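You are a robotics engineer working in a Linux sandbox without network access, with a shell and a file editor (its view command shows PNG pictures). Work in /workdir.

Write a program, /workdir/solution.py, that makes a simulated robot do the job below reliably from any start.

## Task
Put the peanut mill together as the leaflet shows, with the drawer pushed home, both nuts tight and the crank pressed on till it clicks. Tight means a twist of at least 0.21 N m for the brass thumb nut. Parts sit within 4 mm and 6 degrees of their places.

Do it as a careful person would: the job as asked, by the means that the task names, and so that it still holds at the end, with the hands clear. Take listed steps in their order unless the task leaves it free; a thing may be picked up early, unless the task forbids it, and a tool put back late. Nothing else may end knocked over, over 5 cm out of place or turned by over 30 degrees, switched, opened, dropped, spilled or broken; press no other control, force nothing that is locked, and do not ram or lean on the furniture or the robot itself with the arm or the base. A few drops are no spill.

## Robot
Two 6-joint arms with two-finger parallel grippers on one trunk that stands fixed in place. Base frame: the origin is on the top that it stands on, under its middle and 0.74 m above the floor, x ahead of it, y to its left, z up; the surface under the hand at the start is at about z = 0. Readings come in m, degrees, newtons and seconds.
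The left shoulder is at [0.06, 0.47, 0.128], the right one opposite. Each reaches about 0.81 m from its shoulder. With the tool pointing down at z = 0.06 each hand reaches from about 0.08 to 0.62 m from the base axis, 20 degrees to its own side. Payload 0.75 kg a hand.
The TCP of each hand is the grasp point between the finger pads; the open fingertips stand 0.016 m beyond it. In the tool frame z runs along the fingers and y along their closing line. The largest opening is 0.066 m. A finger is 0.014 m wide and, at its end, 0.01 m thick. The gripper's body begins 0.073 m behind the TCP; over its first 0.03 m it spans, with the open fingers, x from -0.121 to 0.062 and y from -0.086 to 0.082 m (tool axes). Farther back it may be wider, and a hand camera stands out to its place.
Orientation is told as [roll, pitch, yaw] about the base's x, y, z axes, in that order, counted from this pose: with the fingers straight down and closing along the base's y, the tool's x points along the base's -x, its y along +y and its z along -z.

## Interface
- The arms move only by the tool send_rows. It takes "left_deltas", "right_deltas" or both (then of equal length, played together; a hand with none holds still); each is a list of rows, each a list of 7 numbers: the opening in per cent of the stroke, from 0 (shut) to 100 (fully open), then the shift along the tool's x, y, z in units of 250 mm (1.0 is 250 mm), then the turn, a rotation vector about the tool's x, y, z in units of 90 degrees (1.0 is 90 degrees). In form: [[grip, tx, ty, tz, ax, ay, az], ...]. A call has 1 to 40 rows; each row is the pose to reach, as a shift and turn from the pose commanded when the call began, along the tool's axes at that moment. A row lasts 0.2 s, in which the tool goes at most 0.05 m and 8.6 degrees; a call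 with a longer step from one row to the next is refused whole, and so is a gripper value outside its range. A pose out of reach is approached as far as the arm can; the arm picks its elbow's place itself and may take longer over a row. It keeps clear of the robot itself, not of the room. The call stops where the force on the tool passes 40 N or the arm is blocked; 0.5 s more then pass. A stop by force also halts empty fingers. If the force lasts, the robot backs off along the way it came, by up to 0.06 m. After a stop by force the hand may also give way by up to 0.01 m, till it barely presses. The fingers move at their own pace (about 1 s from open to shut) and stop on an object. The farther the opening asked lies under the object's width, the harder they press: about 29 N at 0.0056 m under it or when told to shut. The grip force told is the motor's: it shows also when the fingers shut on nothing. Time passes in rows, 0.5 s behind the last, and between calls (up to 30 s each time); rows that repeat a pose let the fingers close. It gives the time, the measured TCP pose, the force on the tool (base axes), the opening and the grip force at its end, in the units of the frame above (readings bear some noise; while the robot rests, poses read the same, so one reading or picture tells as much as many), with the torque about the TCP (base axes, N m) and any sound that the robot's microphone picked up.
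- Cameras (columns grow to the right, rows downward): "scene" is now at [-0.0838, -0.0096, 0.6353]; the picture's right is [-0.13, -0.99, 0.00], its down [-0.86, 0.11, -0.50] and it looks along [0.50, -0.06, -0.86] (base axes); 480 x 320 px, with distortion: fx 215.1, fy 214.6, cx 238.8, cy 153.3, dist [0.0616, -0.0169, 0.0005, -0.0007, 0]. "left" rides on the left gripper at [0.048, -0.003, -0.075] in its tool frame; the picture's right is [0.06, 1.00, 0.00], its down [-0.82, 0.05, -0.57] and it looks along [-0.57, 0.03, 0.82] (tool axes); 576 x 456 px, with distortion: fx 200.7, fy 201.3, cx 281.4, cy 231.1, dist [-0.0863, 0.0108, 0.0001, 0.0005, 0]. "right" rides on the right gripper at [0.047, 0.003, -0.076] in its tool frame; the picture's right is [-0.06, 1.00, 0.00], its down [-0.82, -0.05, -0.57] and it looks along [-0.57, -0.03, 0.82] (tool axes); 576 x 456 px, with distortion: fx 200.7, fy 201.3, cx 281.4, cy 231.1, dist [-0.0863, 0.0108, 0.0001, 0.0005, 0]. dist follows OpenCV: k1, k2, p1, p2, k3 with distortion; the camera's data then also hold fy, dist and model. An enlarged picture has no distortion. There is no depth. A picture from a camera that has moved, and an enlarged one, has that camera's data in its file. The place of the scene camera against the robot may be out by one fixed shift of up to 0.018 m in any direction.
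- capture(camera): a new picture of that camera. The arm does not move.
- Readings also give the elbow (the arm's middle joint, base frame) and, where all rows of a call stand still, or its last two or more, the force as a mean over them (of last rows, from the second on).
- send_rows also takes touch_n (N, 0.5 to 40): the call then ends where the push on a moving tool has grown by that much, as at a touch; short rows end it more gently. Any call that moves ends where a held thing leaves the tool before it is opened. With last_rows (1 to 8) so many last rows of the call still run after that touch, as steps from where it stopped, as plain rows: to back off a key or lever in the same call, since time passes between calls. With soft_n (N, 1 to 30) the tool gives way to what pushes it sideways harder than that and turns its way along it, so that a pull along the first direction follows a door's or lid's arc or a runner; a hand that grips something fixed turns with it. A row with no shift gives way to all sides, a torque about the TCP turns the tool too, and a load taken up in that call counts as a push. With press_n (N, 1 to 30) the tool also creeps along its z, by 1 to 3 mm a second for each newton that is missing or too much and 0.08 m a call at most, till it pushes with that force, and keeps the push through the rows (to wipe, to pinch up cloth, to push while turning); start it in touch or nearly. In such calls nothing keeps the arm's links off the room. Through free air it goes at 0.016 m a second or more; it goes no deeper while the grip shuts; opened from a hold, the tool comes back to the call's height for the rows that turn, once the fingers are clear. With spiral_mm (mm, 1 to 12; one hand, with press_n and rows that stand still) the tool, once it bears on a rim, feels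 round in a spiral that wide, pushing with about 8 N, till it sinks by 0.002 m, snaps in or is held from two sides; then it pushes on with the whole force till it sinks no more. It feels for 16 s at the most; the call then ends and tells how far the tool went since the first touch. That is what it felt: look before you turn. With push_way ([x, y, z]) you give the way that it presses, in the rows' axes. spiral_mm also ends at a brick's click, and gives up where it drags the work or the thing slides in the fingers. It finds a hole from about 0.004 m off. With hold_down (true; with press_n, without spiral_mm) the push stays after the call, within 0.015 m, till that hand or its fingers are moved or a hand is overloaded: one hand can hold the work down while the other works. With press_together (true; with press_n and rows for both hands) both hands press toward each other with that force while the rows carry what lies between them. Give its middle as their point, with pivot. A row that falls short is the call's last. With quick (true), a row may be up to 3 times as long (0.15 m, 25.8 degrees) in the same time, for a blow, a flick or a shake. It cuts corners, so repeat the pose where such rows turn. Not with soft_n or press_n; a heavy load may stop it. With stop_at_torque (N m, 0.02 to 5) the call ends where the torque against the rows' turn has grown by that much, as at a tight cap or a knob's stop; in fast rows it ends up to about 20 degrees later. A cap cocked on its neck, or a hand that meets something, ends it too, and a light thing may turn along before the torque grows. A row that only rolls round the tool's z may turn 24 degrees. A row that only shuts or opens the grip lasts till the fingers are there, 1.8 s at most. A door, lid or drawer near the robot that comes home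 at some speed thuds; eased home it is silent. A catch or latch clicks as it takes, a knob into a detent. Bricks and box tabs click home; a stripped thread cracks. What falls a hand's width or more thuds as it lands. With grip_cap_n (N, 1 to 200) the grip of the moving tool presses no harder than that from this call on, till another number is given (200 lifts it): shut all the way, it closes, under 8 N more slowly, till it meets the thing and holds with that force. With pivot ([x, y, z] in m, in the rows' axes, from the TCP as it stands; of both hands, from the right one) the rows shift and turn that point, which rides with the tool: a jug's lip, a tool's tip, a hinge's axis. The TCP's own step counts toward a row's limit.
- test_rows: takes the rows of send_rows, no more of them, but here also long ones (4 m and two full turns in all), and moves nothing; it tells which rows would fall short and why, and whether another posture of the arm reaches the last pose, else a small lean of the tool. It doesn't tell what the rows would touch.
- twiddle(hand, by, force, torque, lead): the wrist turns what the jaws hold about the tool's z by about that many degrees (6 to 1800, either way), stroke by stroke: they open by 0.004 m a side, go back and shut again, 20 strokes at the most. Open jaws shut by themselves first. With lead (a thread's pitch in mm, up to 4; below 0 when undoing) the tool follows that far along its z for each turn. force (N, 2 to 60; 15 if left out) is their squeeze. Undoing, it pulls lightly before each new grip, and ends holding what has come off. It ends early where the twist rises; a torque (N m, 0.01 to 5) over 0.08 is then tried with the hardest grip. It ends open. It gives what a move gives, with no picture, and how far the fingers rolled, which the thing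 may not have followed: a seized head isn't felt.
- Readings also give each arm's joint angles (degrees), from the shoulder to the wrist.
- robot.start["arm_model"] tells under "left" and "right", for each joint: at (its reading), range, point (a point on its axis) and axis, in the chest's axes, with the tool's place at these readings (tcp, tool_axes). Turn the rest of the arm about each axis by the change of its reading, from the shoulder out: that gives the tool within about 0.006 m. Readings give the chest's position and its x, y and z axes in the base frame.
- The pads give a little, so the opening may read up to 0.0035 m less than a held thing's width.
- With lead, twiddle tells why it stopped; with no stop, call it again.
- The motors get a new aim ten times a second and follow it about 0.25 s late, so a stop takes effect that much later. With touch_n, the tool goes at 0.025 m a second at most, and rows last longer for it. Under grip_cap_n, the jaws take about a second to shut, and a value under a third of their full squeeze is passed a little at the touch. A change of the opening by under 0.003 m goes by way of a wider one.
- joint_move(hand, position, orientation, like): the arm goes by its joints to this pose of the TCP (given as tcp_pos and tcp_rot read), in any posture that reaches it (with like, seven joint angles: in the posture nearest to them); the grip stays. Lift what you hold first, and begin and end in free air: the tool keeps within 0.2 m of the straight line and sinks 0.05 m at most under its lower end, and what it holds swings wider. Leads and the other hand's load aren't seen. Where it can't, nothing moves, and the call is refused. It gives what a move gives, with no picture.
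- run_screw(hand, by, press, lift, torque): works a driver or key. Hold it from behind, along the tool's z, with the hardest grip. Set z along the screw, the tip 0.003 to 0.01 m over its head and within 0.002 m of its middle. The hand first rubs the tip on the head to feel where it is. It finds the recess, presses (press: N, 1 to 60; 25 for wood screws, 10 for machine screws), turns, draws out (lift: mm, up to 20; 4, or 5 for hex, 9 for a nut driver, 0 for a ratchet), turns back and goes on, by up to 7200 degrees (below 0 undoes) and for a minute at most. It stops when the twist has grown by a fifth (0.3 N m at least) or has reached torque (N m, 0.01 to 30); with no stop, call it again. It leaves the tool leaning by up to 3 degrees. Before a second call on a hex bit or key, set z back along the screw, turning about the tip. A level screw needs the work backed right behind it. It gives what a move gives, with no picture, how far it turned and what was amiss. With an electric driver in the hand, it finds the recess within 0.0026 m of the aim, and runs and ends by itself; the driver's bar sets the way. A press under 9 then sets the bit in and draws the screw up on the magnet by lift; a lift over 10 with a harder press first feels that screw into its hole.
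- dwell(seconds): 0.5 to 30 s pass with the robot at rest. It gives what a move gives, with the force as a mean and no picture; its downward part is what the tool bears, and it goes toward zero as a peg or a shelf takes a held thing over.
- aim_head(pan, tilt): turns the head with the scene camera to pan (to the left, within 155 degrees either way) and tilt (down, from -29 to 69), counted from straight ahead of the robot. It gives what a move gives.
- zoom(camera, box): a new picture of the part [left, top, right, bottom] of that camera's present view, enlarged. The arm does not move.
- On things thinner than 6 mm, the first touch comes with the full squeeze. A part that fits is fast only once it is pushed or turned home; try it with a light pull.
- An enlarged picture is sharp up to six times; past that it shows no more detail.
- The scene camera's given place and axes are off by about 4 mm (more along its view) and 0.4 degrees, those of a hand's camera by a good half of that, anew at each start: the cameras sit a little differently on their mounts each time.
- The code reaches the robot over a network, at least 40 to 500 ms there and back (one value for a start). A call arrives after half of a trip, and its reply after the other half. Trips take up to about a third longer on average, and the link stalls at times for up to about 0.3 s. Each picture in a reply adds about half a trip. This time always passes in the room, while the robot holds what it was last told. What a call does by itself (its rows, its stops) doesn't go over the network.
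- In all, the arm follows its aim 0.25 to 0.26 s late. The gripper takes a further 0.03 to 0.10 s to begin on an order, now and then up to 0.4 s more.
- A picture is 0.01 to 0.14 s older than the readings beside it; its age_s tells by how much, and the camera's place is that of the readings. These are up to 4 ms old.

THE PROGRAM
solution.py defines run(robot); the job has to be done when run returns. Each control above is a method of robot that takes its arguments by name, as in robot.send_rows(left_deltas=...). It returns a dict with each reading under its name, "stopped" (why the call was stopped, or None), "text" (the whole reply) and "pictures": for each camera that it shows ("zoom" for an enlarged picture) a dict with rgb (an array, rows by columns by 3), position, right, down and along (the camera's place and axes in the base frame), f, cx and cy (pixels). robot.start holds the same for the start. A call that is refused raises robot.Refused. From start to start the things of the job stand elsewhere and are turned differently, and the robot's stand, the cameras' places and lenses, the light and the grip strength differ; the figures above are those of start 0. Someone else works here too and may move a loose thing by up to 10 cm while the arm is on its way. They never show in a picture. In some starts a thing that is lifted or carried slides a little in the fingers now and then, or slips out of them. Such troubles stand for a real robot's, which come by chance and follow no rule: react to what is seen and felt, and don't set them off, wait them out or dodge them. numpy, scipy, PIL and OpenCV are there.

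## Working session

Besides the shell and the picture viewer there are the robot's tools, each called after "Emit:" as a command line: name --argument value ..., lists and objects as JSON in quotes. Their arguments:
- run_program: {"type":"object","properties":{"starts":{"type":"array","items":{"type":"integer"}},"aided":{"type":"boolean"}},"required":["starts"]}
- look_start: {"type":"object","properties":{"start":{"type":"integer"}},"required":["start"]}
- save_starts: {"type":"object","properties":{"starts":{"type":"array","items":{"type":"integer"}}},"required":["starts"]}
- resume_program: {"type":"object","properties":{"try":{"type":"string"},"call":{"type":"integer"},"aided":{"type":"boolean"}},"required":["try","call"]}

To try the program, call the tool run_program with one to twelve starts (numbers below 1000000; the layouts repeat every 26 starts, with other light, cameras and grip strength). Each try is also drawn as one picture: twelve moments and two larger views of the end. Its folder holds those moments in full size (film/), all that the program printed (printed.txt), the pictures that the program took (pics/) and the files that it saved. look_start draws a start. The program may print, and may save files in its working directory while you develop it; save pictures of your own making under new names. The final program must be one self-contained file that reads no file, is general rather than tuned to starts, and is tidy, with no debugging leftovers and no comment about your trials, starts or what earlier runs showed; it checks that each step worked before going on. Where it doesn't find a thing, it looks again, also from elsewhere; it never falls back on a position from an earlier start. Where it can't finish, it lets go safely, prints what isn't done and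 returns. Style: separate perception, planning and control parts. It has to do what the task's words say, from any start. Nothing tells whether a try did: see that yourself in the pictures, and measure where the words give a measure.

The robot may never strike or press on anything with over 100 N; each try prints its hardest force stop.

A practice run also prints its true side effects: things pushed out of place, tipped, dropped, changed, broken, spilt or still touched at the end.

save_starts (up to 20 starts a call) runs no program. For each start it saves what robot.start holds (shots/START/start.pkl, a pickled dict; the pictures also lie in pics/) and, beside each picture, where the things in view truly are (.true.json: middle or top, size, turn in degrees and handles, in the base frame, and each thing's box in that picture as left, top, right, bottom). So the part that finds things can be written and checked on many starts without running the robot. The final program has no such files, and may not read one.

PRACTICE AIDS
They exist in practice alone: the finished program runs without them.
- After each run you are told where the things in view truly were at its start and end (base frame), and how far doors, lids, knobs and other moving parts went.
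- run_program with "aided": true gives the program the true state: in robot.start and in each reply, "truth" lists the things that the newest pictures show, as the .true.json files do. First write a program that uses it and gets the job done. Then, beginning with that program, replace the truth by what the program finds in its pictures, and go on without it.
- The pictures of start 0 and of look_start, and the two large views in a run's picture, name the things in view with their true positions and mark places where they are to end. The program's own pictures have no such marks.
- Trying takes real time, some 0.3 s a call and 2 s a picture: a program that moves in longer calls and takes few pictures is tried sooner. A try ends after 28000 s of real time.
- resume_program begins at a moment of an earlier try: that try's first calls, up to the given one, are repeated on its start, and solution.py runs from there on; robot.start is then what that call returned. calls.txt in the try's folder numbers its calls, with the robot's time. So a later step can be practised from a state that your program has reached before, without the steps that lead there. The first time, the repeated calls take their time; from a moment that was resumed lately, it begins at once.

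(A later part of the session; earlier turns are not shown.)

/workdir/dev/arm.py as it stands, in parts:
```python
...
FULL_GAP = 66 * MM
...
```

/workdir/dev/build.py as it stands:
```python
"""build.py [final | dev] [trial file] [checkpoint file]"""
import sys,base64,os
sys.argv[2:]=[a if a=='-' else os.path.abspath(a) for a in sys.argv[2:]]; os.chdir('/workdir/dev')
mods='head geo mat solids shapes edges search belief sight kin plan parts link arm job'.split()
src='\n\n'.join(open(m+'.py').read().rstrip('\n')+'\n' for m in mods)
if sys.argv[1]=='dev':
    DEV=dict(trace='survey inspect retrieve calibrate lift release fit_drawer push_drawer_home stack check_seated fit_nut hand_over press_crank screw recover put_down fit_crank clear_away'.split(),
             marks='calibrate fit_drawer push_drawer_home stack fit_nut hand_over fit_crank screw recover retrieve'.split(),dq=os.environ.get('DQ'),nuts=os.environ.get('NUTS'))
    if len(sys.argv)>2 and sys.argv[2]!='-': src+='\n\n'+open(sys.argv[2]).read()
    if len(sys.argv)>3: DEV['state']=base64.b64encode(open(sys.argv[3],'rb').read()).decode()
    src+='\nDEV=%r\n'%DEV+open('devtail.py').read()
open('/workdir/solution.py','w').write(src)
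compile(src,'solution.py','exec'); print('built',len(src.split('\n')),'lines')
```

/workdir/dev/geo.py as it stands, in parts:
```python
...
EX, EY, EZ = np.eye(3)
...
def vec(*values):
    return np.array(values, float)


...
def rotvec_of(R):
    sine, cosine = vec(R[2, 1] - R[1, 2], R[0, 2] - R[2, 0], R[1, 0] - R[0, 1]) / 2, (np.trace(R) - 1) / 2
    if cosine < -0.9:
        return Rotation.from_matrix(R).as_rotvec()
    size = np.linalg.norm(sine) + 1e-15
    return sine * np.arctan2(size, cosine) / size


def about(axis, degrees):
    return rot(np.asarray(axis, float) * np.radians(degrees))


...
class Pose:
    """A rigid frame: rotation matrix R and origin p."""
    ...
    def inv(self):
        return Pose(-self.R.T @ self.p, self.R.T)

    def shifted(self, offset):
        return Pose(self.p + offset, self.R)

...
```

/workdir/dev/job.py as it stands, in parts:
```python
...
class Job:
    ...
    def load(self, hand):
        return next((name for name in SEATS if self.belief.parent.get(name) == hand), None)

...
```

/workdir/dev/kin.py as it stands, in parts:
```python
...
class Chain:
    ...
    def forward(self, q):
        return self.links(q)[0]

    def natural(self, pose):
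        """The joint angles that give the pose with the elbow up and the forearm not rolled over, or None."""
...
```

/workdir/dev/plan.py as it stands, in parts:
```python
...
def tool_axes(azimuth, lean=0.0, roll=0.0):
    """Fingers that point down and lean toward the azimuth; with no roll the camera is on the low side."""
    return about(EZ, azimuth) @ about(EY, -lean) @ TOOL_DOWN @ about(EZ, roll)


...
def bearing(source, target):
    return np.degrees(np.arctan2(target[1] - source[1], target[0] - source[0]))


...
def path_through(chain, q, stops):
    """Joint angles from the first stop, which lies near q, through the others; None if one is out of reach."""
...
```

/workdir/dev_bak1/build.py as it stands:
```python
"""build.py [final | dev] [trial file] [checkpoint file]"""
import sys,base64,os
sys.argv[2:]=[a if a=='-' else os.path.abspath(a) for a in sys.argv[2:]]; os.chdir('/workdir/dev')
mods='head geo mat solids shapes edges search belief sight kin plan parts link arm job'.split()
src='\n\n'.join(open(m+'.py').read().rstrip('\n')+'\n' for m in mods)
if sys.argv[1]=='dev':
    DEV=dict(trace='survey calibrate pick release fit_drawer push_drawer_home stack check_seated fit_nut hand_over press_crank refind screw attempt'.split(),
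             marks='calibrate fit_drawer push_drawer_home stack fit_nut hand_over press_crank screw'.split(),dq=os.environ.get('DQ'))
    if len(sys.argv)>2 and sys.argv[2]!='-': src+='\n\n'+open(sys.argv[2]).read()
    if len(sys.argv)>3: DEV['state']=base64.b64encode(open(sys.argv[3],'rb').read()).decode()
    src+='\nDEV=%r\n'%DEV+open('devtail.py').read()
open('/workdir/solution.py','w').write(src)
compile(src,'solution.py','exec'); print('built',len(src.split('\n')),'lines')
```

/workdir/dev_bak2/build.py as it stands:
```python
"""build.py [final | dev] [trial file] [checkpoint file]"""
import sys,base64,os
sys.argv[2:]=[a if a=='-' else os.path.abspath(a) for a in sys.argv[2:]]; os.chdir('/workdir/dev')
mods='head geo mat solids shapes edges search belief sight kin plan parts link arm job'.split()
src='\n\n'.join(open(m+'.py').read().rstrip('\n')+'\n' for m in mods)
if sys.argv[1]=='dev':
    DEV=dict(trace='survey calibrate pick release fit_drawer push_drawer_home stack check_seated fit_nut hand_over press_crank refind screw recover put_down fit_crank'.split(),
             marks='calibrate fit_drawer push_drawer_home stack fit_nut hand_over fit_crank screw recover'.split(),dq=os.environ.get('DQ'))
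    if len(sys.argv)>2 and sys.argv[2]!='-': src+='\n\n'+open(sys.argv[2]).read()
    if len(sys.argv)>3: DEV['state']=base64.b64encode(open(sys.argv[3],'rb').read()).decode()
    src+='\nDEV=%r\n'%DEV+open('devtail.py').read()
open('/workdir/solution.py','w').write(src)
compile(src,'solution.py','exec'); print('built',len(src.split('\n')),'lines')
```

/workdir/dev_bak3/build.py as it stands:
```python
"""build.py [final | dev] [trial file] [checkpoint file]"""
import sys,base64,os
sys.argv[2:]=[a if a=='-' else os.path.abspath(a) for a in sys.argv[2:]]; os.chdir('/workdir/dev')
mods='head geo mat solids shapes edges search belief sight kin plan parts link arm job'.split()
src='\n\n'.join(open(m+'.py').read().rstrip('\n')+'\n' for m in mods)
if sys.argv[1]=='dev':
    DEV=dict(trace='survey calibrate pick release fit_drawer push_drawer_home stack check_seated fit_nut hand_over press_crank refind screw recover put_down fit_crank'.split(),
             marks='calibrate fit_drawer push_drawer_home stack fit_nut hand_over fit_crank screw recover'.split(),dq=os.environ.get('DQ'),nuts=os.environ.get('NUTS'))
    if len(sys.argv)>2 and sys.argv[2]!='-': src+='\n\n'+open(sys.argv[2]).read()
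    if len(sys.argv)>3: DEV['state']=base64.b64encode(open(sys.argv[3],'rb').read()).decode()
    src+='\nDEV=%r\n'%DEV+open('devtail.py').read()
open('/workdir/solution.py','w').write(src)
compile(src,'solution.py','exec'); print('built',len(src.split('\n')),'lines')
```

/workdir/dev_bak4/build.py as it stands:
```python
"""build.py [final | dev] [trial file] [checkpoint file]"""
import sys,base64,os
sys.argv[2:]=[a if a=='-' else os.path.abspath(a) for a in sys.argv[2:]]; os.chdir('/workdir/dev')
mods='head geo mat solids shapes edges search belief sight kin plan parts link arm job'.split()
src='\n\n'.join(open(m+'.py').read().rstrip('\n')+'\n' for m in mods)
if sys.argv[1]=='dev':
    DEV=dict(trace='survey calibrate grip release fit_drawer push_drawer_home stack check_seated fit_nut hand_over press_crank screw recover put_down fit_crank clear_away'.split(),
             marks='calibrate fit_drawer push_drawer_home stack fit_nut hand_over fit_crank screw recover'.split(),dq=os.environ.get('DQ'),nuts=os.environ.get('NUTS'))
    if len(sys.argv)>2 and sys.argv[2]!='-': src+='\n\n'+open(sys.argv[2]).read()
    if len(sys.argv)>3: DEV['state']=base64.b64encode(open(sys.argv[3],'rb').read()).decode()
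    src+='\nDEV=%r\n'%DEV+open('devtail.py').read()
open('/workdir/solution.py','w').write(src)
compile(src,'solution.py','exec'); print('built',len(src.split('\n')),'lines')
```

```bash
cd /workdir/dev; cat devtail.py dry.py fake.py off.py; cat /tmp/tr.py; cat ../lg
```

```text
# ============================ DEV ONLY ============================
import pickle as _pk, time as _time, traceback as _tb, base64 as _b64, zlib as _zl
np.set_printoptions(suppress=True, precision=2, linewidth=200)
class _D: calls=0; pics=0; job=None; log=open('log.txt','w'); views=[]; cur=None; truth=None
def _say(*a):
    print('[%d %.0fs]'%(_D.calls,_D.job.link.readings['clock'] if _D.job else 0),*a,file=_D.log,flush=True)
def _wrap(cls,name):
    def deco(f):
        orig=getattr(cls,name); setattr(cls,name,lambda self,*a,**k:f(orig,self,*a,**k))
    return deco
def _p6(P): return '%s %s'%((P.p*1000).round(1),np.degrees(rotvec_of(P.R)).round(1))
def _s6(s): return '%s %s'%((s[:3]*1000).round(1),np.degrees(s[3:]).round(1))
@_wrap(Link,'call')
def _(orig,self,name,**k):
    _D.calls+=1; r=orig(self,name,**k)
    if r.get('truth'): _D.truth=r['truth']
    extra=[l for l in r['text'].split('\n') if not l.startswith(('clock','left_','right_','chest','head pan','left joints','right joints'))]
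    if name not in('zoom','capture') and (extra or r['stopped']): _say('   ',name,{a:b for a,b in k.items() if 'deltas' not in a and a!='push_way'},' / '.join(extra)[:500], '' if r['stopped'] is None or r['stopped'] in r['text'] else r['stopped'])
    return r
def _held(self): return [_p6(self.belief.pose('body').inv()*self.belief.pose(n)) for n,p in self.belief.parent.items() if p==self.hand and n in SHAPES]
@_wrap(Arm,'follow')
def _(orig,self,path,touching=False,**k):
    goal=self.chain.forward(path[-1]); d=np.linalg.norm(goal.p-self.pose.p)*1000
    try: return orig(self,path,touching,**k)
    finally:
        R=self.link.readings
        _say('  move',self.hand[0],'T' if touching else ' ','%5.1f'%d,'to',(goal.p*1000).round(0),'err',_s6(self.pose.minus(goal)),'F',np.array(R[self.hand+'_force']).round(0),'gap %.1f'%(self.gap*1000),*_held(self),
             *(('dq',np.degrees(self.true_angles-path[-1]).round(2),self.friction.scale.round(2),np.degrees(self.friction.sag).round(1)) if DEV.get('dq') else ()))
@_wrap(Arm,'set_opening')
def _(orig,self,o):
    r=orig(self,o); _say('  grip',self.hand[0],'%.0f'%(o*1000),'gap %.1f'%(self.gap*1000),'force',r[self.hand+'_grip_force']); return r
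@_wrap(Arm,'twist_until')
def _(orig,self,*a,**k):
    P=self.pose; ok=orig(self,*a,**k); r=self.link.readings
    _say('  twist',self.hand[0],ok,'turned',_s6(self.pose.minus(P)),'torque',r[self.hand+'_wrist_torque'],'gap %.1f'%(self.gap*1000),r[self.hand+'_grip_force']); _nuts(self); return ok
def _nuts(arm):
    if DEV.get('nuts'):
        arm.link.call('capture',camera=arm.hand); _say('      nut',[(t['yaw'],t['tilt'],t['foot_top_z'][0]) for t in _D.truth if 'thumb' in t['name'] and np.linalg.norm(t['centre']-arm.pose.p)<.04])
@_wrap(Arm,'roll')
def _(orig,self,*a,**k):
    t=self.link.readings['clock']; tw=orig(self,*a,**k); r=self.link.readings
    _say('  roll',self.hand[0],[round(x[0]) for x in a[1:]],'pinch',_p6(self.belief.pose('body').inv()*self.pose*Pose(PINCH*EZ,TOOL_DOWN)),'F',np.array(r[self.hand+'_force']).round(0),'gap %.1f'%(self.gap*1000),r[self.hand+'_grip_force'],'%.1fs'%(r['clock']-t)); _nuts(self)
def _flush():
    if _D.cur is not None: cv2.imwrite('v%03d.jpg'%_D.cur[2],_D.cur[1]); _D.cur=None
@_wrap(Sight,'picture')
def _(orig,self,*a,**k):
    _flush(); v=orig(self,*a,**k); v.number=_D.calls
    _D.views.append((_D.calls,v.camera,_pk.dumps(_state(_D.job))))
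    return v
_hunt=hunt_pose; _last=[]
def hunt_pose(*a,**k):
    f=_hunt(*a,**k); _last.append(f); return f
@_wrap(Sight,'measure')
def _(orig,self,view,name,slack=None,**kw):
    before=self.belief.pose(view.camera).inv()*self.belief.pose(name); _last.clear(); t=_time.time()
    ok=orig(self,view,name,slack,**kw)
    cam=self.belief.pose(view.camera); view.pose=cam; now=self.belief.pose(name); step=now.minus(cam*before)
    rel='' if name in HANDS or name=='body' or not self.belief.knows('body') else 'in mill '+_p6(self.belief.pose('body').inv()*now)
    _say(' see',view.camera[:5],name,'OK' if ok else 'FAIL',' '.join('%.2f/%d'%(f.support,f.count) for f in _last),'moved',_s6(step),rel,'f%.0f %.1fs'%(view.f[0],_time.time()-t))
    if _D.cur is None or _D.cur[0] is not view:
        _flush(); _D.cur=[view,cv2.resize(view.rgb[:,:,::-1].copy(),None,fx=1.5,fy=1.5,interpolation=cv2.INTER_CUBIC),view.number]
    th=Thing(fingertips(self.link.gap(name)),now) if name in HANDS else self.thing(name)
    o=Outline(view,th,self.things(name))
    if len(o):
        for p in (o.in_picture(now)[0]+.5)*1.5-.5: cv2.circle(_D.cur[1],(int(p[0]*16),int(p[1]*16)),14,((255,255,0) if name=='body' else (0,255,0)) if ok else (0,0,255),-1,cv2.LINE_AA,4)
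    return ok
@_wrap(Sight,'tell_apart')
def _(orig,self,hand,name,suspects):
    global hunt_pose
    keep=hunt_pose; fits=[]
    def hunt_pose(*a): f=keep(*a); fits.append(f); return f
    try: return orig(self,hand,name,suspects)
    finally:
        hunt_pose=keep; _pk.dump([(t.pose.p,t.pose.R) for t in suspects],open('suspects%d.pkl'%_D.calls,'wb'))
        _say(' apart',name,(suspects[0].middle*1000).round(),' '.join('%.2f/%.0f'%(f.support,f.pose.lean) for f in sorted(fits[:len(suspects)],key=lambda f:-f.support)))
@_wrap(Planner,'way_to_right')
def _(orig,self,name):
    hand,grasp,place=orig(self,name); _say(' righting',hand,*[np.degrees(self.chains[hand].natural(p*grasp.tool)).round() for p in (self.belief.pose(name),place)],_p6(place)); return hand,grasp,place
def _state(job):
    b=job.belief
    return dict(x=b.x,P=b.P,slots=b.slots,nominal={k:(v.p,v.R) for k,v in b.nominal.items()},parent=b.parent,angles=b.angles,
                arms={h:(a.aim,a.opening,a.sense,vars(a.friction)) for h,a in job.arms.items()},gaps={h:job.link.gap(h) for h in HANDS},calls=_D.calls,
                extra={k:v for k,v in vars(job).items() if k not in('link','belief','sight','planner','arms','grasp','taken_from')},taken=job.taken_from and (job.taken_from.p,job.taken_from.R),
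                grasp=job.grasp and {**vars(job.grasp),'tool':(job.grasp.tool.p,job.grasp.tool.R)})
def _restore(job,s):
    b=job.belief; b.x,b.P,b.slots,b.parent,b.angles=s['x'],s['P'],s['slots'],s['parent'],s['angles']; b.nominal={k:Pose(*v) for k,v in s['nominal'].items()}
    for h,v in s['arms'].items():
        a=job.arms[h]; a.aim,a.opening=v[:2]
        if len(v)>2: a.sense=v[2]; vars(a.friction).update(v[3] if 'scale' in v[3] else {})
    if s.get('grasp'): job.grasp=Grasp(**{**s['grasp'],'tool':Pose(*s['grasp']['tool'])})
    job.taken_from=s.get('taken') and Pose(*s['taken'])
    _D.calls=s['calls']; vars(job).update(s['extra'])
    if 'calibrated' not in s['extra']: job.calibrated=set(HANDS)
def checkpoint(label):
    st={k:v for k,v in _D.start.items() if k!='truth'}; st['pictures']={c:{**p,'rgb':np.zeros_like(p['rgb'])} for c,p in st['pictures'].items()}
    open('ck%d.bin'%_D.calls,'wb').write(_zl.compress(_pk.dumps((st,_state(_D.job))))); _say('=== checkpoint',_D.calls,label,'offsets',*[np.degrees(_D.job.belief.joint_error(h)).round(1) for h in HANDS])
def truth(*names):
    names=[" nut" if n=="nut" else n for n in names]
    for t in _D.truth or []:
        if any(n in t['name'] for n in names): _say('   truth',{k:v for k,v in t.items() if k not in('box','size')})
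@_wrap(Job,'__init__')
def _(orig,self,robot):
    if DEV.get('state'):
        st,s=_pk.loads(_zl.decompress(_b64.b64decode(DEV['state']))); now=robot.start; robot.start=st; _D.start=st
        orig(self,robot); _D.job=self; _restore(self,s)
        if 'clock' in now: self.link.readings=now
        else: self.link.readings=robot.dwell(seconds=0.5); _D.calls+=1
    else:
        _D.start=robot.start; orig(self,robot); _D.job=self
for _n in DEV.get('trace',()):
    def _mk(n):
        @_wrap(Job,n)
        def _(orig,self,*a,**k):
            if n in DEV.get('marks',()): checkpoint('%s %s'%(n,[x for x in a if isinstance(x,str)]))
            else: _say('---',n,[x for x in a if isinstance(x,str)])
            if n=='recover' and _D.truth:
                self.link.call('capture',camera='scene'); truth(a[0].split()[-1])
            try: return orig(self,*a,**k)
            except Trouble as e: _say('!!! trouble in',n,':',e); raise
    if hasattr(Job,_n): _mk(_n)
@_wrap(Job,'attempt')
def _(orig,self,step,name):
    if name in self.done: self.done.remove(name); return
    return orig(self,step,name)
_run=globals().get('trial',run)
def run(robot):
    t=_time.time()
    try: _run(robot)
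    except Exception as e: _say(repr(e) if isinstance(e,Trouble) else _tb.format_exc()); print(_tb.format_exc()[-200:])
    finally:
        _flush()
        if _D.job: checkpoint('end')
        _pk.dump(_D.views,open('views.pkl','wb')); _say('real time %.0f'%(_time.time()-t))
"""dry run: perfect kinematics and sight, random layouts; reports planning troubles and least clearances"""
import sys; sys.path.insert(0,"/workdir/dev"); from fake import *
import off, traceback
def truejob(st):
    f=Fake(st); job=Job(f)
    for n,p in f.truth:
        if n=='near nut' and job.belief.knows(n): n='far nut'
        job.belief.put(n,p,spread(1,1,1))
    return job
class V:
    def has_colour(s,uv,m): return np.ones(uv.shape[:-1])
    def project(s,p): return p[...,:2]
def make(st,mill=None,moves={}):
    job=truejob(st); b=job.belief; job.link.readings=dict(job.link.readings); job.log=[]; job.step=None
    if mill is not None: b.put('body',mill,spread(1,1,1))
    for n,p in moves.items(): b.put(n,p,spread(1,1,1))
    S=job.sight; S.picture=lambda *a,**k:V(); S.measure=lambda *a,**k:True; S.take_stock=lambda *a,**k:[]
    for hand,arm in job.arms.items():
        def gap(arm=arm,hand=hand):
            job.link.readings[hand+'_finger_gap']=max(arm.opening,job.grasp.width if job.grasp and (job.load(hand) or job.gripping==hand) else 0)
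        def follow(path,touching=False,arm=arm,hand=hand,gap=gap):
            gap(); load=job.load(hand); P=job.planner; obs=P.obstacles(hand,load,job.step)
            for q in path[::-3][::-1]:
                b.angles[hand]=q; pose=arm.pose; sol=gripper(arm.gap)
                body=P.clearance(sol[2:],pose,obs); fing=P.clearance(sol[:2],pose,obs)
                pole=P.clearance([Block(s.cloud(10*MM)/MM,UNKNOWN) for s in (DRAWER[0],DRAWER[-1])],b.pose(load),P.fixtures) if load=='drawer' else .1
                job.log.append((job.step,hand,body,fing,pole,np.degrees(q)))
            if job.step=='crank' and load and job.level('crank')<.181: job.link.sounds='click'
        def set_opening(o,arm=arm,hand=hand,gap=gap):
            arm.opening=o; job.gripping=hand if o==0 and sys._getframe(1).f_code.co_name=='lift' else None; gap()
        arm.follow=follow; arm.set_opening=set_opening
    job.gripping=None
    def screw(hand,name,side):
        arm=job.arms[hand]; seat=SEATS[name].place
        for az in (STROKE/2,-STROKE/2,0): arm.glide(b.pose('body')*seat*nut_grasp(-90*side+az).tool)
        b.put(name,b.pose('body')*seat,spread(1,1,1),'body')
    job.screw=screw
    def attempt(step,name):
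        job.step=name; step(name)
    job.attempt=attempt
    return job
def report(job):
    out=[]
    for st in dict.fromkeys(l[0] for l in job.log):
        L=np.array([l[2:5] for l in job.log if l[0]==st])*1000; m=L.min(0)
        if m[0]<8 or m[1]<2 or m[2]<4: out.append('%s body %.0f fing %.0f pole %.0f'%(st,*m))
    return out
def one(seed):
    import io,contextlib
    r=np.random.default_rng(seed); st=STARTS[r.integers(len(STARTS))]
    mill=None if seed<13 else upright((r.uniform(.21,.26),r.uniform(.022,.08),0),r.uniform(-16,16))
    if seed<13: st=seed
    job=make(st,mill); o=io.StringIO()
    try:
        with contextlib.redirect_stdout(o): job.assemble()
    except Exception: o.write(traceback.format_exc()[-400:])
    m=job.belief.pose('body')
    return '%d st%d %s %.0f %s %s'%(seed,st,(m.p[:2]*1000).round(),m.yaw,o.getvalue().strip().replace('The mill is put together.','ok'),report(job))
if __name__=='__main__':
    from multiprocessing import Pool
    with Pool(os.cpu_count()) as p:
        for s in p.imap(one,range(int(sys.argv[1]),int(sys.argv[2]))): print(s,flush=True)
import sys; sys.path.insert(0,"/workdir/dev"); from off import *
TR={'peanut mill body':('body',(10.4,0,-62.5)),'mill drawer':('drawer',(-32.45,0,-22.5)),'grinding ring':('ring',(0,0,-11)),'grinding spindle':('spindle',(0,0,-59)),'mill hopper':('hopper',(0,0,-27.5)),'hopper cover':('cover',(0,0,-13)),'brass thumb nut':('near nut',(0,0,-9)),'mill crank':('crank',(0,35.2,-27))}
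def truths(tr): return [(TR[t['name']][0],upright(t['centre'],t['yaw']+90)*Pose(vec(*TR[t['name']][1])*MM)) for t in tr if t['name'] in TR]
class Fake:
    Refused=KeyError
    def __init__(s,st):
        s.start=pickle.load(open(f'/workdir/shots/{st}/start.pkl','rb')); t=json.load(open(f'/workdir/shots/{st}/pics/000_scene.true.json'))
        s.truth=truths(t if isinstance(t,list) else t.get('things') or t.get('truth'))
    def zoom(s,camera,box):
        p=s.start['pictures'][camera]; v=View(p); k=v.size[0]/(box[2]-box[0]); W,H=v.size.astype(int)
        q={a:p[a] for a in ('position','right','down','along')}; q.update(f=v.f[0]*k,cx=(v.centre[0]-box[0])*k,cy=(v.centre[1]-box[1])*k,rgb=np.zeros((H,W,3),np.uint8))
        z=View(q); uv=np.stack(np.meshgrid(np.arange(W),np.arange(H)),-1).reshape(-1,2)
        m=v.project(z.pose.p+z.rays(uv)).reshape(H,W,2).astype(np.float32)
        q['rgb']=cv2.remap(np.ascontiguousarray(v.rgb),m,None,cv2.INTER_CUBIC,borderMode=cv2.BORDER_REPLICATE); return dict(pictures=dict(zoom=q))
STARTS=sorted(int(s) for s in os.listdir('/workdir/shots'))
"""offline replay: from off import *; job,view=load(run,call)"""
import pickle,zlib,glob,json,os,sys,time,types
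MODS='head geo mat solids shapes edges search belief sight kin plan parts link arm job'.split()
for _m in MODS: exec(compile(open(f'/workdir/dev/{_m}.py').read(),_m,'exec'))
np.set_printoptions(suppress=True,precision=2,linewidth=190)
def loadpic(path):
    p=json.load(open(path[:-4]+'.json')); p['rgb']=cv2.imread(path)[:,:,::-1].copy()
    for k in ('position','right','down','along'): p[k]=np.array(p[k])
    return p
def restore(job,s):
    b=job.belief; b.x,b.P,b.slots,b.parent,b.angles=s['x'].copy(),s['P'].copy(),s['slots'],s['parent'],s['angles']; b.nominal={k:Pose(*v) for k,v in s['nominal'].items()}
    job.link.readings={**job.link.readings,**{h+'_finger_gap':g for h,g in s['gaps'].items()}}; vars(job).update(s['extra'])
def rundir(run): return glob.glob('/workdir/runs/%03d_*'%run)[0] if isinstance(run,int) else '/workdir/runs/'+run
def jobof(run,ck=None):
    d=rundir(run); st,s=pickle.loads(zlib.decompress(open(d+'/ck%d.bin'%ck if ck else glob.glob(d+'/ck*.bin')[0],'rb').read()))
    job=Job(types.SimpleNamespace(start=st)); restore(job,s); return job
def views(run): return pickle.load(open(rundir(run)+'/views.pkl','rb'))
def load(run,call):
    job=jobof(run); V=views(run); k=[v[0] for v in V].index(call); restore(job,pickle.loads(V[k][2]))
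    files=sorted(f for f in glob.glob(rundir(run)+'/pics/*zoom.png'))
    view=View(loadpic(files[k-len(V)]),V[k][1]); view.pose=job.belief.pose(view.camera); return job,view
def draw(view,things,others=(),scale=1.5,img=None,col=(0,255,0)):
    if img is None: img=cv2.resize(view.rgb[:,:,::-1].copy(),None,fx=scale,fy=scale,interpolation=cv2.INTER_CUBIC)
    for t in things:
        o=Outline(view,t,[x for x in list(things)+list(others) if x is not t])
        if len(o):
            for p in (o.in_picture(t.pose)[0]+.5)*scale-.5: cv2.circle(img,(int(p[0]*16),int(p[1]*16)),14,col,-1,cv2.LINE_AA,4)
    return img
def tile(ims,cols,out='/tmp/m.png'):
    h=max(i.shape[0] for i in ims); w=max(i.shape[1] for i in ims); M=np.zeros(((len(ims)+cols-1)//cols*h,cols*w,3),np.uint8)
    for k,i in enumerate(ims):
        r,c=divmod(k,cols); M[r*h:r*h+i.shape[0],c*w:c*w+i.shape[1]]=i
    cv2.imwrite(out,M)
def s6(s): return '%s %s'%((s[:3]*1000).round(1),np.degrees(s[3:]).round(1))
def p6(P): return s6(np.r_[P.p,rotvec_of(P.R)])
def trial(robot):
    job=Job(robot); job.survey('drawer'); r=np.random.default_rng(int(abs(job.belief.pose('body').p[0])*1e6))
    def tr(name):
        job.link.call('capture',camera='scene'); return [((np.array(t['centre'])*1000).round().tolist(),t['tilt']) for t in _D.truth if (name.split()[-1] in t['name'].split()[-1])]
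    for name in NAMES:
        hand='left' if name in ('drawer','near nut','far nut') else 'right'
        try:
            job.use(hand); home=job.belief.pose(name); job.pick(hand,name); arm=job.arms[hand]
            for k in range(30):
                a=r.uniform(0,360); turn=about(about(EZ,a)@EX,r.uniform(45,60) if 'nut' in name else 28); P=job.belief.pose(name)
                place=Pose(home.p+vec(*r.uniform(-.02,.02,2),.06 if 'nut' in name else .03),turn@P.R); goal=place*job.holding(hand,name)
                if job.planner.cost(hand,[goal],.05,job.planner.obstacles(hand,name))<1: break
            job.travel(hand,goal); job.belief.forget(name); arm.set_opening(FULL_GAP); arm.glide(arm.pose.shifted(.06*EZ)); job.rest(hand)
            _say('DROP',name,tr(name))
            job.locate(name,True); _say('DROP believed',(job.sight.thing(name).middle*1000).round(),round(job.belief.pose(name).lean))
            for h in HANDS: job.rest(h)
            _say('DROP after',tr(name))
            if np.linalg.norm(job.belief.pose(name).p-home.p)>.1:
                job.use(hand); job.pick(hand,name); job.put_down(hand,name,Pose(home.p),bearing(job.arms[hand].chain.shoulder,home.p)); job.rest(hand)
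        except Trouble as e:
            _say('DROP trouble',name,e,tr(name)); job.clear_away()
NAMES=('spindle','near nut','far nut')
#!/bin/bash
# lg run from to [width] : compact log
f=$(ls -d /workdir/runs/$1/log.txt /workdir/runs/$1*/log.txt 2>/dev/null | head -1)
sed 's/  */ /g; s/\[ /[/g; s/ \]/]/g; s/-0\. /0 /g; s/\([0-9]\)\. /\1 /g; s/\([0-9]\)\.\]/\1]/g; s/ f[0-9]* [0-9.]*s$//' $f | { [ -z "$DQ" ] && sed 's/ dq .*//' || cat; } | awk -v a=${2:-0} -v b=${3:-99999} '{ if (match($0,/^\[[0-9]+ /)) n=substr($0,2,RLENGTH-2)+0; if (n>=a && n<=b) print }' | cut -c1-${4:-200}
```

```bash
cd /workdir; ls runs | tail -8; grep -a "out of reach" runs/034*/log.txt | cut -c1-420 | head -12; echo; grep -al "out of reach" runs/0[23]*/log.txt; grep -a "test_rows" -r runs/*/calls.txt | head -3
```

```text
033_start0
033_start1
033_start12
033_start4
033_start6
034_start2
034_start7
034_start8
runs/034_start2/log.txt:[50 213s]     send_rows {} left hand out of reach, approached as far as the arm can: row 5 (row 5: the arm would meet the robot's body; short by 0.006 m and 0.0 degrees) / stops so far: 1, the hardest at 50 N 
runs/034_start2/log.txt:[51 214s]     send_rows {} left hand out of reach, approached as far as the arm can: row 2 (row 2: the arm would meet the robot's body; short by 0.005 m and 0.0 degrees) / stops so far: 1, the hardest at 50 N 
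runs/034_start2/log.txt:[52 216s]     send_rows {} left hand out of reach, approached as far as the arm can: row 2 (row 2: the arm would meet the robot's body; short by 0.006 m and 0.0 degrees) / stops so far: 1, the hardest at 50 N 
runs/034_start7/log.txt:[116 463s]     send_rows {} left hand out of reach, approached as far as the arm can: row 3 (row 3: the arm would meet the robot's body; short by 0.003 m and 0.0 degrees) 
runs/034_start7/log.txt:[117 464s]     send_rows {} left hand out of reach, approached as far as the arm can: row 2 (row 2: the arm would meet the robot's body; short by 0.007 m and 1.0 degrees) 
runs/034_start7/log.txt:[118 466s]     send_rows {} left hand out of reach, approached as far as the arm can: row 2 (row 2: the arm would meet the robot's body; short by 0.007 m and 1.0 degrees) 
runs/034_start7/log.txt:[120 468s]     send_rows {} left hand out of reach, approached as far as the arm can: row 2 (row 2: the arm would meet the robot's body; short by 0.004 m and 0.0 degrees) 
runs/034_start7/log.txt:[121 469s]     send_rows {} left hand out of reach, approached as far as the arm can: row 2 (row 2: the arm would meet the robot's body; short by 0.003 m and 0.0 degrees) 
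runs/034_start7/log.txt:[122 471s]     send_rows {} left hand out of reach, approached as far as the arm can: row 2 (row 2: the arm would meet the robot's body; short by 0.004 m and 1.0 degrees) 

runs/026_start10/log.txt
runs/034_start2/log.txt
runs/034_start7/log.txt
runs/005_start0/calls.txt:28 38.3 s test_rows
runs/005_start0/calls.txt:29 38.7 s test_rows
runs/005_start0/calls.txt:30 39.1 s test_rows
```

```bash
cd /workdir; grep -a "out of reach" runs/026_start10/log.txt | cut -c1-300; ./lg 034_start2 40 56 220 | grep -av "body OK\|checkpoint"; ./lg 034_start7 110 126 220 | grep -av "body OK\|checkpoint"; ls runs/005_start0; grep -a -i "row" runs/005_start0/printed.txt | head; python3 - <<'E'
import pickle
s=pickle.load(open('/workdir/shots/0/start.pkl','rb')); print(s['arm_model']['left'])
E
```

```text
[57 163s] !!! trouble in fit_drawer : a pose is out of reach
[57 163s] Trouble('a pose is out of reach')
[40 184s] send_rows {} stops so far: 1, the hardest at 50 N 
[40 184s] move r 330.0 to [300 -360 258] err [-1.3 4.5 3.9] [1 0.6 0.8] F [-3 -1 -5] gap 17.3
[41 186s] send_rows {} stops so far: 1, the hardest at 50 N 
[41 186s] move r 22.4 to [300 -360 240] err [-0.1 -0.5 -0.3] [0.1 -0.2 -0] F [5 2 1] gap 17.3
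[42 191s] send_rows {} stops so far: 1, the hardest at 50 N 
[42 191s] move l 316.4 to [226 95 208] err [2.8 0.5 -9.6] [1.7 -0.4 0.1] F [-2 5 -2] gap 66.2
[43 192s] send_rows {} stops so far: 1, the hardest at 50 N 
[43 192s] move l 8.9 to [226 95 190] err [0.9 0.6 1.1] [0.1 0 -0.1] F [2 -6 2] gap 66.2
[44 192s] see left left OK 0.96/84 moved [1.1 1.1 -1.2] [0 -0.1 -0.1]
[44 192s] --- lift ['left', 'near nut']
[45 202s] send_rows {} stops so far: 1, the hardest at 50 N 
[45 202s] move l 324.6 to [29 338 91] err [0.2 1.3 -1.5] [0 0.1 0.3] F [0 -4 0] gap 47.8
[46 204s] send_rows {} stops so far: 1, the hardest at 50 N 
[46 204s] move l 16.5 to [29 338 73] err [-0.1 -0.4 -0.1] [-0.1 0 -0.5] F [-2 0 2] gap 47.8
[47 204s] see left near nut OK 0.47/86 0.60/85 moved [3.3 -0.6 -0.8] [0.1 0 0] in mill [-264.9 260.1 3.3] [0 0 9]
[48 208s] send_rows {} stops so far: 1, the hardest at 50 N 
[48 208s] move l 18.8 to [32 337 55] err [0.8 -1.9 0.1] [0.3 0 0.2] F [-1 0 2] gap 47.8
[49 208s] see left near nut OK 0.66/85 0.63/85 moved [0 0.1 -0.6] [0.1 0 -0] in mill [-265.1 259.9 3] [0 0 9]
[50 213s] send_rows {} left hand out of reach, approached as far as the arm can: row 5 (row 5: the arm would meet the robot's body; short by 0.006 m and 0.0 degrees) / stops so far: 1, the hardest at 50 N 
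[50 213s] move l 27.5 to [32 337 27] err [1.3 -0.6 15.7] [0.1 0 0.4] F [0 -1 2] gap 47.8
[51 214s] send_rows {} left hand out of reach, approached as far as the arm can: row 2 (row 2: the arm would meet the robot's body; short by 0.005 m and 0.0 degrees) / stops so far: 1, the hardest at 50 N 
[51 214s] move l 15.8 to [32 337 27] err [1.4 -0.4 15.6] [0.2 0 0.4] F [1 0 2] gap 47.8
[52 216s] send_rows {} left hand out of reach, approached as far as the arm can: row 2 (row 2: the arm would meet the robot's body; short by 0.006 m and 0.0 degrees) / stops so far: 1, the hardest at 50 N 
[52 216s] move l 15.7 to [32 337 27] err [1.8 -0.2 14.7] [0.1 -0.5 0.5] F [1 -1 1] gap 47.8
[53 218s] send_rows {} stops so far: 1, the hardest at 50 N 
[53 218s] grip l 0 gap 0.0 force 15.2
[53 218s] !!! trouble in lift : the near nut is not in the fingers
[54 218s] DROP trouble near nut the near nut is not in the fingers [([31.0, 335.0, 13.0], 0), ([36.0, 271.0, 13.0], 0)]
[54 218s] --- clear_away []
[55 220s] send_rows {} stops so far: 1, the hardest at 50 N 
[55 220s] grip l 12 gap 11.9 force 0.0
[56 227s] send_rows {} stops so far: 1, the hardest at 50 N 
[56 227s] move l 348.9 to [300 400 258] err [43.4 -28 -20.7] [-0.9 -1.4 -0.9] F [-4 2 -2] gap 11.9
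[110 432s] move l 19.4 to [139 286 190] err [-0.5 -0.1 1] [-0.3 -0.1 0.2] F [-1 0 3] gap 65.7
[111 432s] see left near nut OK 0.73/85 moved [-0.1 -0.1 0.1] [0 0.1 -0.8] in mill [-156.8 248.3 18.7] [128.4 3.7 -124.9]
[111 432s] apart near nut [130 308 18] 0.74/92 0.70/91 0.55/87 0.50/87 0.37/88 0.34/90 0.32/84 0.31/88 0.28/89 0.24/89 0.22/2 0.21/91 0.20/89 0.17/178 0.11/92 0.10/91
[112 432s] righting left [95 -21 158 -31 47 -70] [88 18 131 16 -25 -10] [99.5 3 2.3] [10.1 12.2 -80.5]
[112 432s] --- lift ['left', 'near nut']
[113 459s] move l 113.8 to [103 309 85] err [1.2 -1.4 -0.3] [-0.1 -0.8 0.1] F [0 -1 3] gap 45.6
[114 460s] move l 17.8 to [103 309 67] err [0.6 -0.2 0.7] [0 -0.2 -0] F [0 0 3] gap 45.6
[115 460s] see left near nut OK 0.81/83 moved [-4.1 -1.2 -0] [-0.3 0.7 -0.3] in mill [-158.9 248.9 17.8] [127.9 3.5 -125.6]
[116 463s] send_rows {} left hand out of reach, approached as far as the arm can: row 3 (row 3: the arm would meet the robot's body; short by 0.003 m and 0.0 degrees) 
[116 463s] move l 17.1 to [107 310 50] err [-1.8 -1.1 10.2] [0.4 -0.7 0.2] F [-2 0 3] gap 45.6
[117 464s] send_rows {} left hand out of reach, approached as far as the arm can: row 2 (row 2: the arm would meet the robot's body; short by 0.007 m and 1.0 degrees) 
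[117 464s] move l 10.4 to [107 310 50] err [-1.6 -0.9 10] [0.5 -0.7 0.2] F [-2 0 2] gap 45.6
[118 466s] send_rows {} left hand out of reach, approached as far as the arm can: row 2 (row 2: the arm would meet the robot's body; short by 0.007 m and 1.0 degrees) 
[118 466s] move l 10.2 to [107 310 50] err [-1.5 -0.6 9.8] [0.5 -0.7 0.2] F [-1 0 2] gap 45.6
[119 466s] see left near nut OK 0.83/74 moved [0.1 -0.1 -0.1] [0 0.2 0] in mill [-158.8 248.8 17.7] [127.7 3.5 -125.7]
[120 468s] send_rows {} left hand out of reach, approached as far as the arm can: row 2 (row 2: the arm would meet the robot's body; short by 0.004 m and 0.0 degrees) 
[120 468s] move l 37.1 to [117 309 25] err [-11.5 1.3 33.7] [0.5 -0.8 0.2] F [-2 -4 1] gap 45.6
[121 469s] send_rows {} left hand out of reach, approached as far as the arm can: row 2 (row 2: the arm would meet the robot's body; short by 0.003 m and 0.0 degrees) 
[121 469s] move l 35.6 to [117 309 25] err [-10.8 1.2 33.5] [0.4 -0.7 0.3] F [-2 -2 0] gap 45.6
[122 471s] send_rows {} left hand out of reach, approached as far as the arm can: row 2 (row 2: the arm would meet the robot's body; short by 0.004 m and 1.0 degrees) 
[122 471s] move l 35.2 to [117 309 25] err [-10.7 1.4 33.4] [0.4 -0.7 0.2] F [-2 -2 0] gap 45.6
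[123 473s] grip l 0 gap 0.0 force 14.3
[123 473s] !!! trouble in lift : the near nut is not in the fingers
[123 473s] !!! trouble in retrieve : the near nut is not in the fingers
[124 473s] DROP trouble near nut the near nut is not in the fingers [([128.0, 308.0, 18.0], 90), ([142.0, 265.0, 13.0], 0)]
[124 473s] --- clear_away []
[125 475s] grip l 12 gap 12.0 force 0.0
[126 483s] move l 292.9 to [300 400 258] err [76.1 66.7 -24.8] [9.4 -18.7 15.5] F [-4 -1 -3] gap 12.0
calls.txt
film
film.png
log.pkl
pics
printed.txt
solution.py
0 [0.09, 0.05, 0.06] every row is in reach
0 [0.06, 0.03, 0.06] every row is in reach
0 [0.04, 0.02, 0.06] left hand would fall short: row 14, 15, 16, 17, 18 (row 14: the arm would meet the robot's body; short by 0.014 m and 6.0 degrees; no clear posture reaches the last pose from here; it does with the tool turned by [-11.0, 11.0, 0.0] degrees about the base axes)
0 [0.04, 0.02, 0.12] every row is in reach
-90 [0.09, 0.05, 0.06] every row is in reach
-90 [0.06, 0.03, 0.06] left hand would fall short: row 8, 9 (row 8: the arm would meet the robot's body; short by 0.017 m and 2.0 degrees; no clear posture reaches the last pose from here)
-90 [0.04, 0.02, 0.06] left hand would fall short: row 8, 9 (row 8: the arm would meet the robot's body; short by 0.031 m and 4.0 degrees; no clear posture reaches the last pose from here)
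-90 [0.04, 0.02, 0.12] left hand would fall short: row 7, 8 (row 7: the arm would meet the robot's body; short by 0.021 m and 3.0 degrees; no clear posture reaches the last pose from here)
-45 [0.09, 0.05, 0.06] every row is in reach
-45 [0.06, 0.03, 0.06] left hand would fall short: row 9, 10, 11 (row 9: the arm would meet the robot's body; short by 0.012 m and 3.0 degrees; no clear posture reaches the last pose from here)
{'at': [0.11, -3.15, 0.0, 85.31, -0.12, 99.02, 0.12], 'range': [[-175.0, 175.0], [-104.0, 70.0], [0.0, 0.0], [2.0, 178.0], [-175.0, 175.0], [-105.0, 126.0], [-175.0, 175.0]], 'point': [[0.06, 0.47, -0.048], [0.06, 0.47, 0.0], [0.06, 0.47, 0.0], [0.103, 0.4699, 0.3029], [0.3011, 0.4695, 0.3301], [0.4002, 0.4693, 0.3438], [0.398, 0.4695, 0.239]], 'axis': [[0.0, 0.0, -1.0], [0.002, 1.0, 0.0], [0.0, 0.0, 0.0], [0.002, 1.0, 0.0], [-0.9907, 0.0019, -0.1364], [0.0017, 1.0, 0.002], [0.0206, -0.0021, 0.9998]], 'slides': [False, False, False, False, False, False, False], 'tcp': [0.3961, 0.4697, 0.1441], 'tool_axes': [[-0.9998, -0.0013, 0.0198], [-0.0012, 1.0, 0.0021], [-0.0198, 0.0021, -0.9998]]}
```

```bash
cd /workdir; cp /tmp/tr.py dev/trial_topple.py; cat > /tmp/tr2.py <<'E'
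def trial(robot):
    import re
    job=Job(robot); hand='left'; arm=job.arms[hand]; sh=arm.chain.shoulder*vec(1,1,0); out=[]; r=np.random.default_rng(0)
    origin=arm.chain.forward(arm.aim).inv()
    n=0
    while n<260:
        pole=n>=170
        gap=r.choice([0.0,.03,.048,.066]); z=r.choice([.022,.03,.05,.08,.11])
        if pole: c=vec(0,0,0); b=r.uniform(-20,100); az=bearing(sh,about(EZ,b)@vec(.1,0,0))+r.uniform(-130,130); r0=.2
        else: c=sh; b=r.uniform(-115,-30); az=b+r.uniform(-180,180); r0=.27
        lean=r.choice([0,0,0,-15,15,25]); R=tool_axes(az,lean)
        poses=[Pose(c+about(EZ,b)@vec(d,0,z),R) for d in r0-np.arange(36)*.005]
        if arm.chain.natural(poses[0]) is None: continue
        pre=path_through(arm.chain,arm.angles,[arm.chain.forward(arm.angles),poses[0].shifted(.08*EZ)])
        if pre is None: continue
        pre=[arm.chain.forward(pre[int(k)]) for k in np.linspace(0,len(pre)-1,5)[1:]]
        rows=[np.r_[100*gap/FULL_GAP,(origin*p).p/.25,rotvec_of((origin*p).R)/(np.pi/2)].tolist() for p in pre+poses]
        try: t=robot.test_rows(left_deltas=rows)['text']
        except robot.Refused as e: t='REFUSED '+str(e)
        out.append(([(p.p,p.R) for p in poses],gap,pole,t)); n+=1
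    _pk.dump(out,open('probe.pkl','wb'))
E
python3 dev/build.py dev /tmp/tr2.py
```

```text
built 2202 lines
```

Emit:
run_program --starts '[0]' --aided true

```text
start 0: the program ran to its end; ended at 120 s after 260 calls; force stops 0; side effects: none; picture: runs/035_start0/film.png
truly, at the start (base frame, m): peanut mill body middle [0.223, 0.069, 0.063], turned -90.0 degrees; mill drawer middle [0.256, 0.291, 0.027], turned -88.0 degrees; grinding ring middle [0.053, -0.169, 0.015], turned -88.0 degrees; grinding spindle middle [0.157, -0.315, 0.063], turned -88.0 degrees; mill hopper middle [0.253, -0.221, 0.032], turned -88.0 degrees; hopper cover middle [0.152, -0.195, 0.017], turned -88.0 degrees; brass thumb nut middle [0.138, 0.319, 0.013], turned -88.0 degrees; brass thumb nut middle [0.14, 0.255, 0.013], turned -88.0 degrees; mill crank middle [0.065, -0.286, 0.031], turned -88.0 degrees; finished pastry roll middle [0.465, 0.44, 0.014], turned -87.0 degrees; small brown tray middle [0.495, 0.44, 0.011], turned -90.0 degrees; finished pastry roll middle [0.523, 0.44, 0.014], turned -94.0 degrees; peanut mill leaflet middle [0.507, -0.04, 0.133], turned -92.0 degrees; mill parts tray middle [0.153, -0.235, 0.017], turned -88.0 degrees; drawer tray middle [0.224, 0.289, 0.007], turned -88.0 degrees; large pastry sheet middle [0.444, -0.42, 0.016]
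truly, at the end (base frame, m): peanut mill body middle [0.223, 0.069, 0.063], turned -90.0 degrees; mill drawer middle [0.256, 0.291, 0.027], turned -88.0 degrees; grinding ring middle [0.053, -0.169, 0.015], turned -88.0 degrees; grinding spindle middle [0.157, -0.315, 0.063], turned -88.0 degrees; mill hopper middle [0.253, -0.221, 0.032], turned -88.0 degrees; hopper cover middle [0.152, -0.195, 0.017], turned -88.0 degrees; brass thumb nut middle [0.138, 0.319, 0.013], turned -88.0 degrees; brass thumb nut middle [0.14, 0.255, 0.013], turned -88.0 degrees; mill crank middle [0.065, -0.286, 0.031], turned -88.0 degrees; finished pastry roll middle [0.465, 0.44, 0.014], turned -87.0 degrees; small brown tray middle [0.495, 0.44, 0.011], turned -90.0 degrees; finished pastry roll middle [0.523, 0.44, 0.014], turned -94.0 degrees; peanut mill leaflet middle [0.507, -0.04, 0.133], turned -92.0 degrees; mill parts tray middle [0.153, -0.235, 0.017], turned -88.0 degrees; drawer tray middle [0.224, 0.289, 0.007], turned -88.0 degrees; large pastry sheet middle [0.444, -0.42, 0.016]
```

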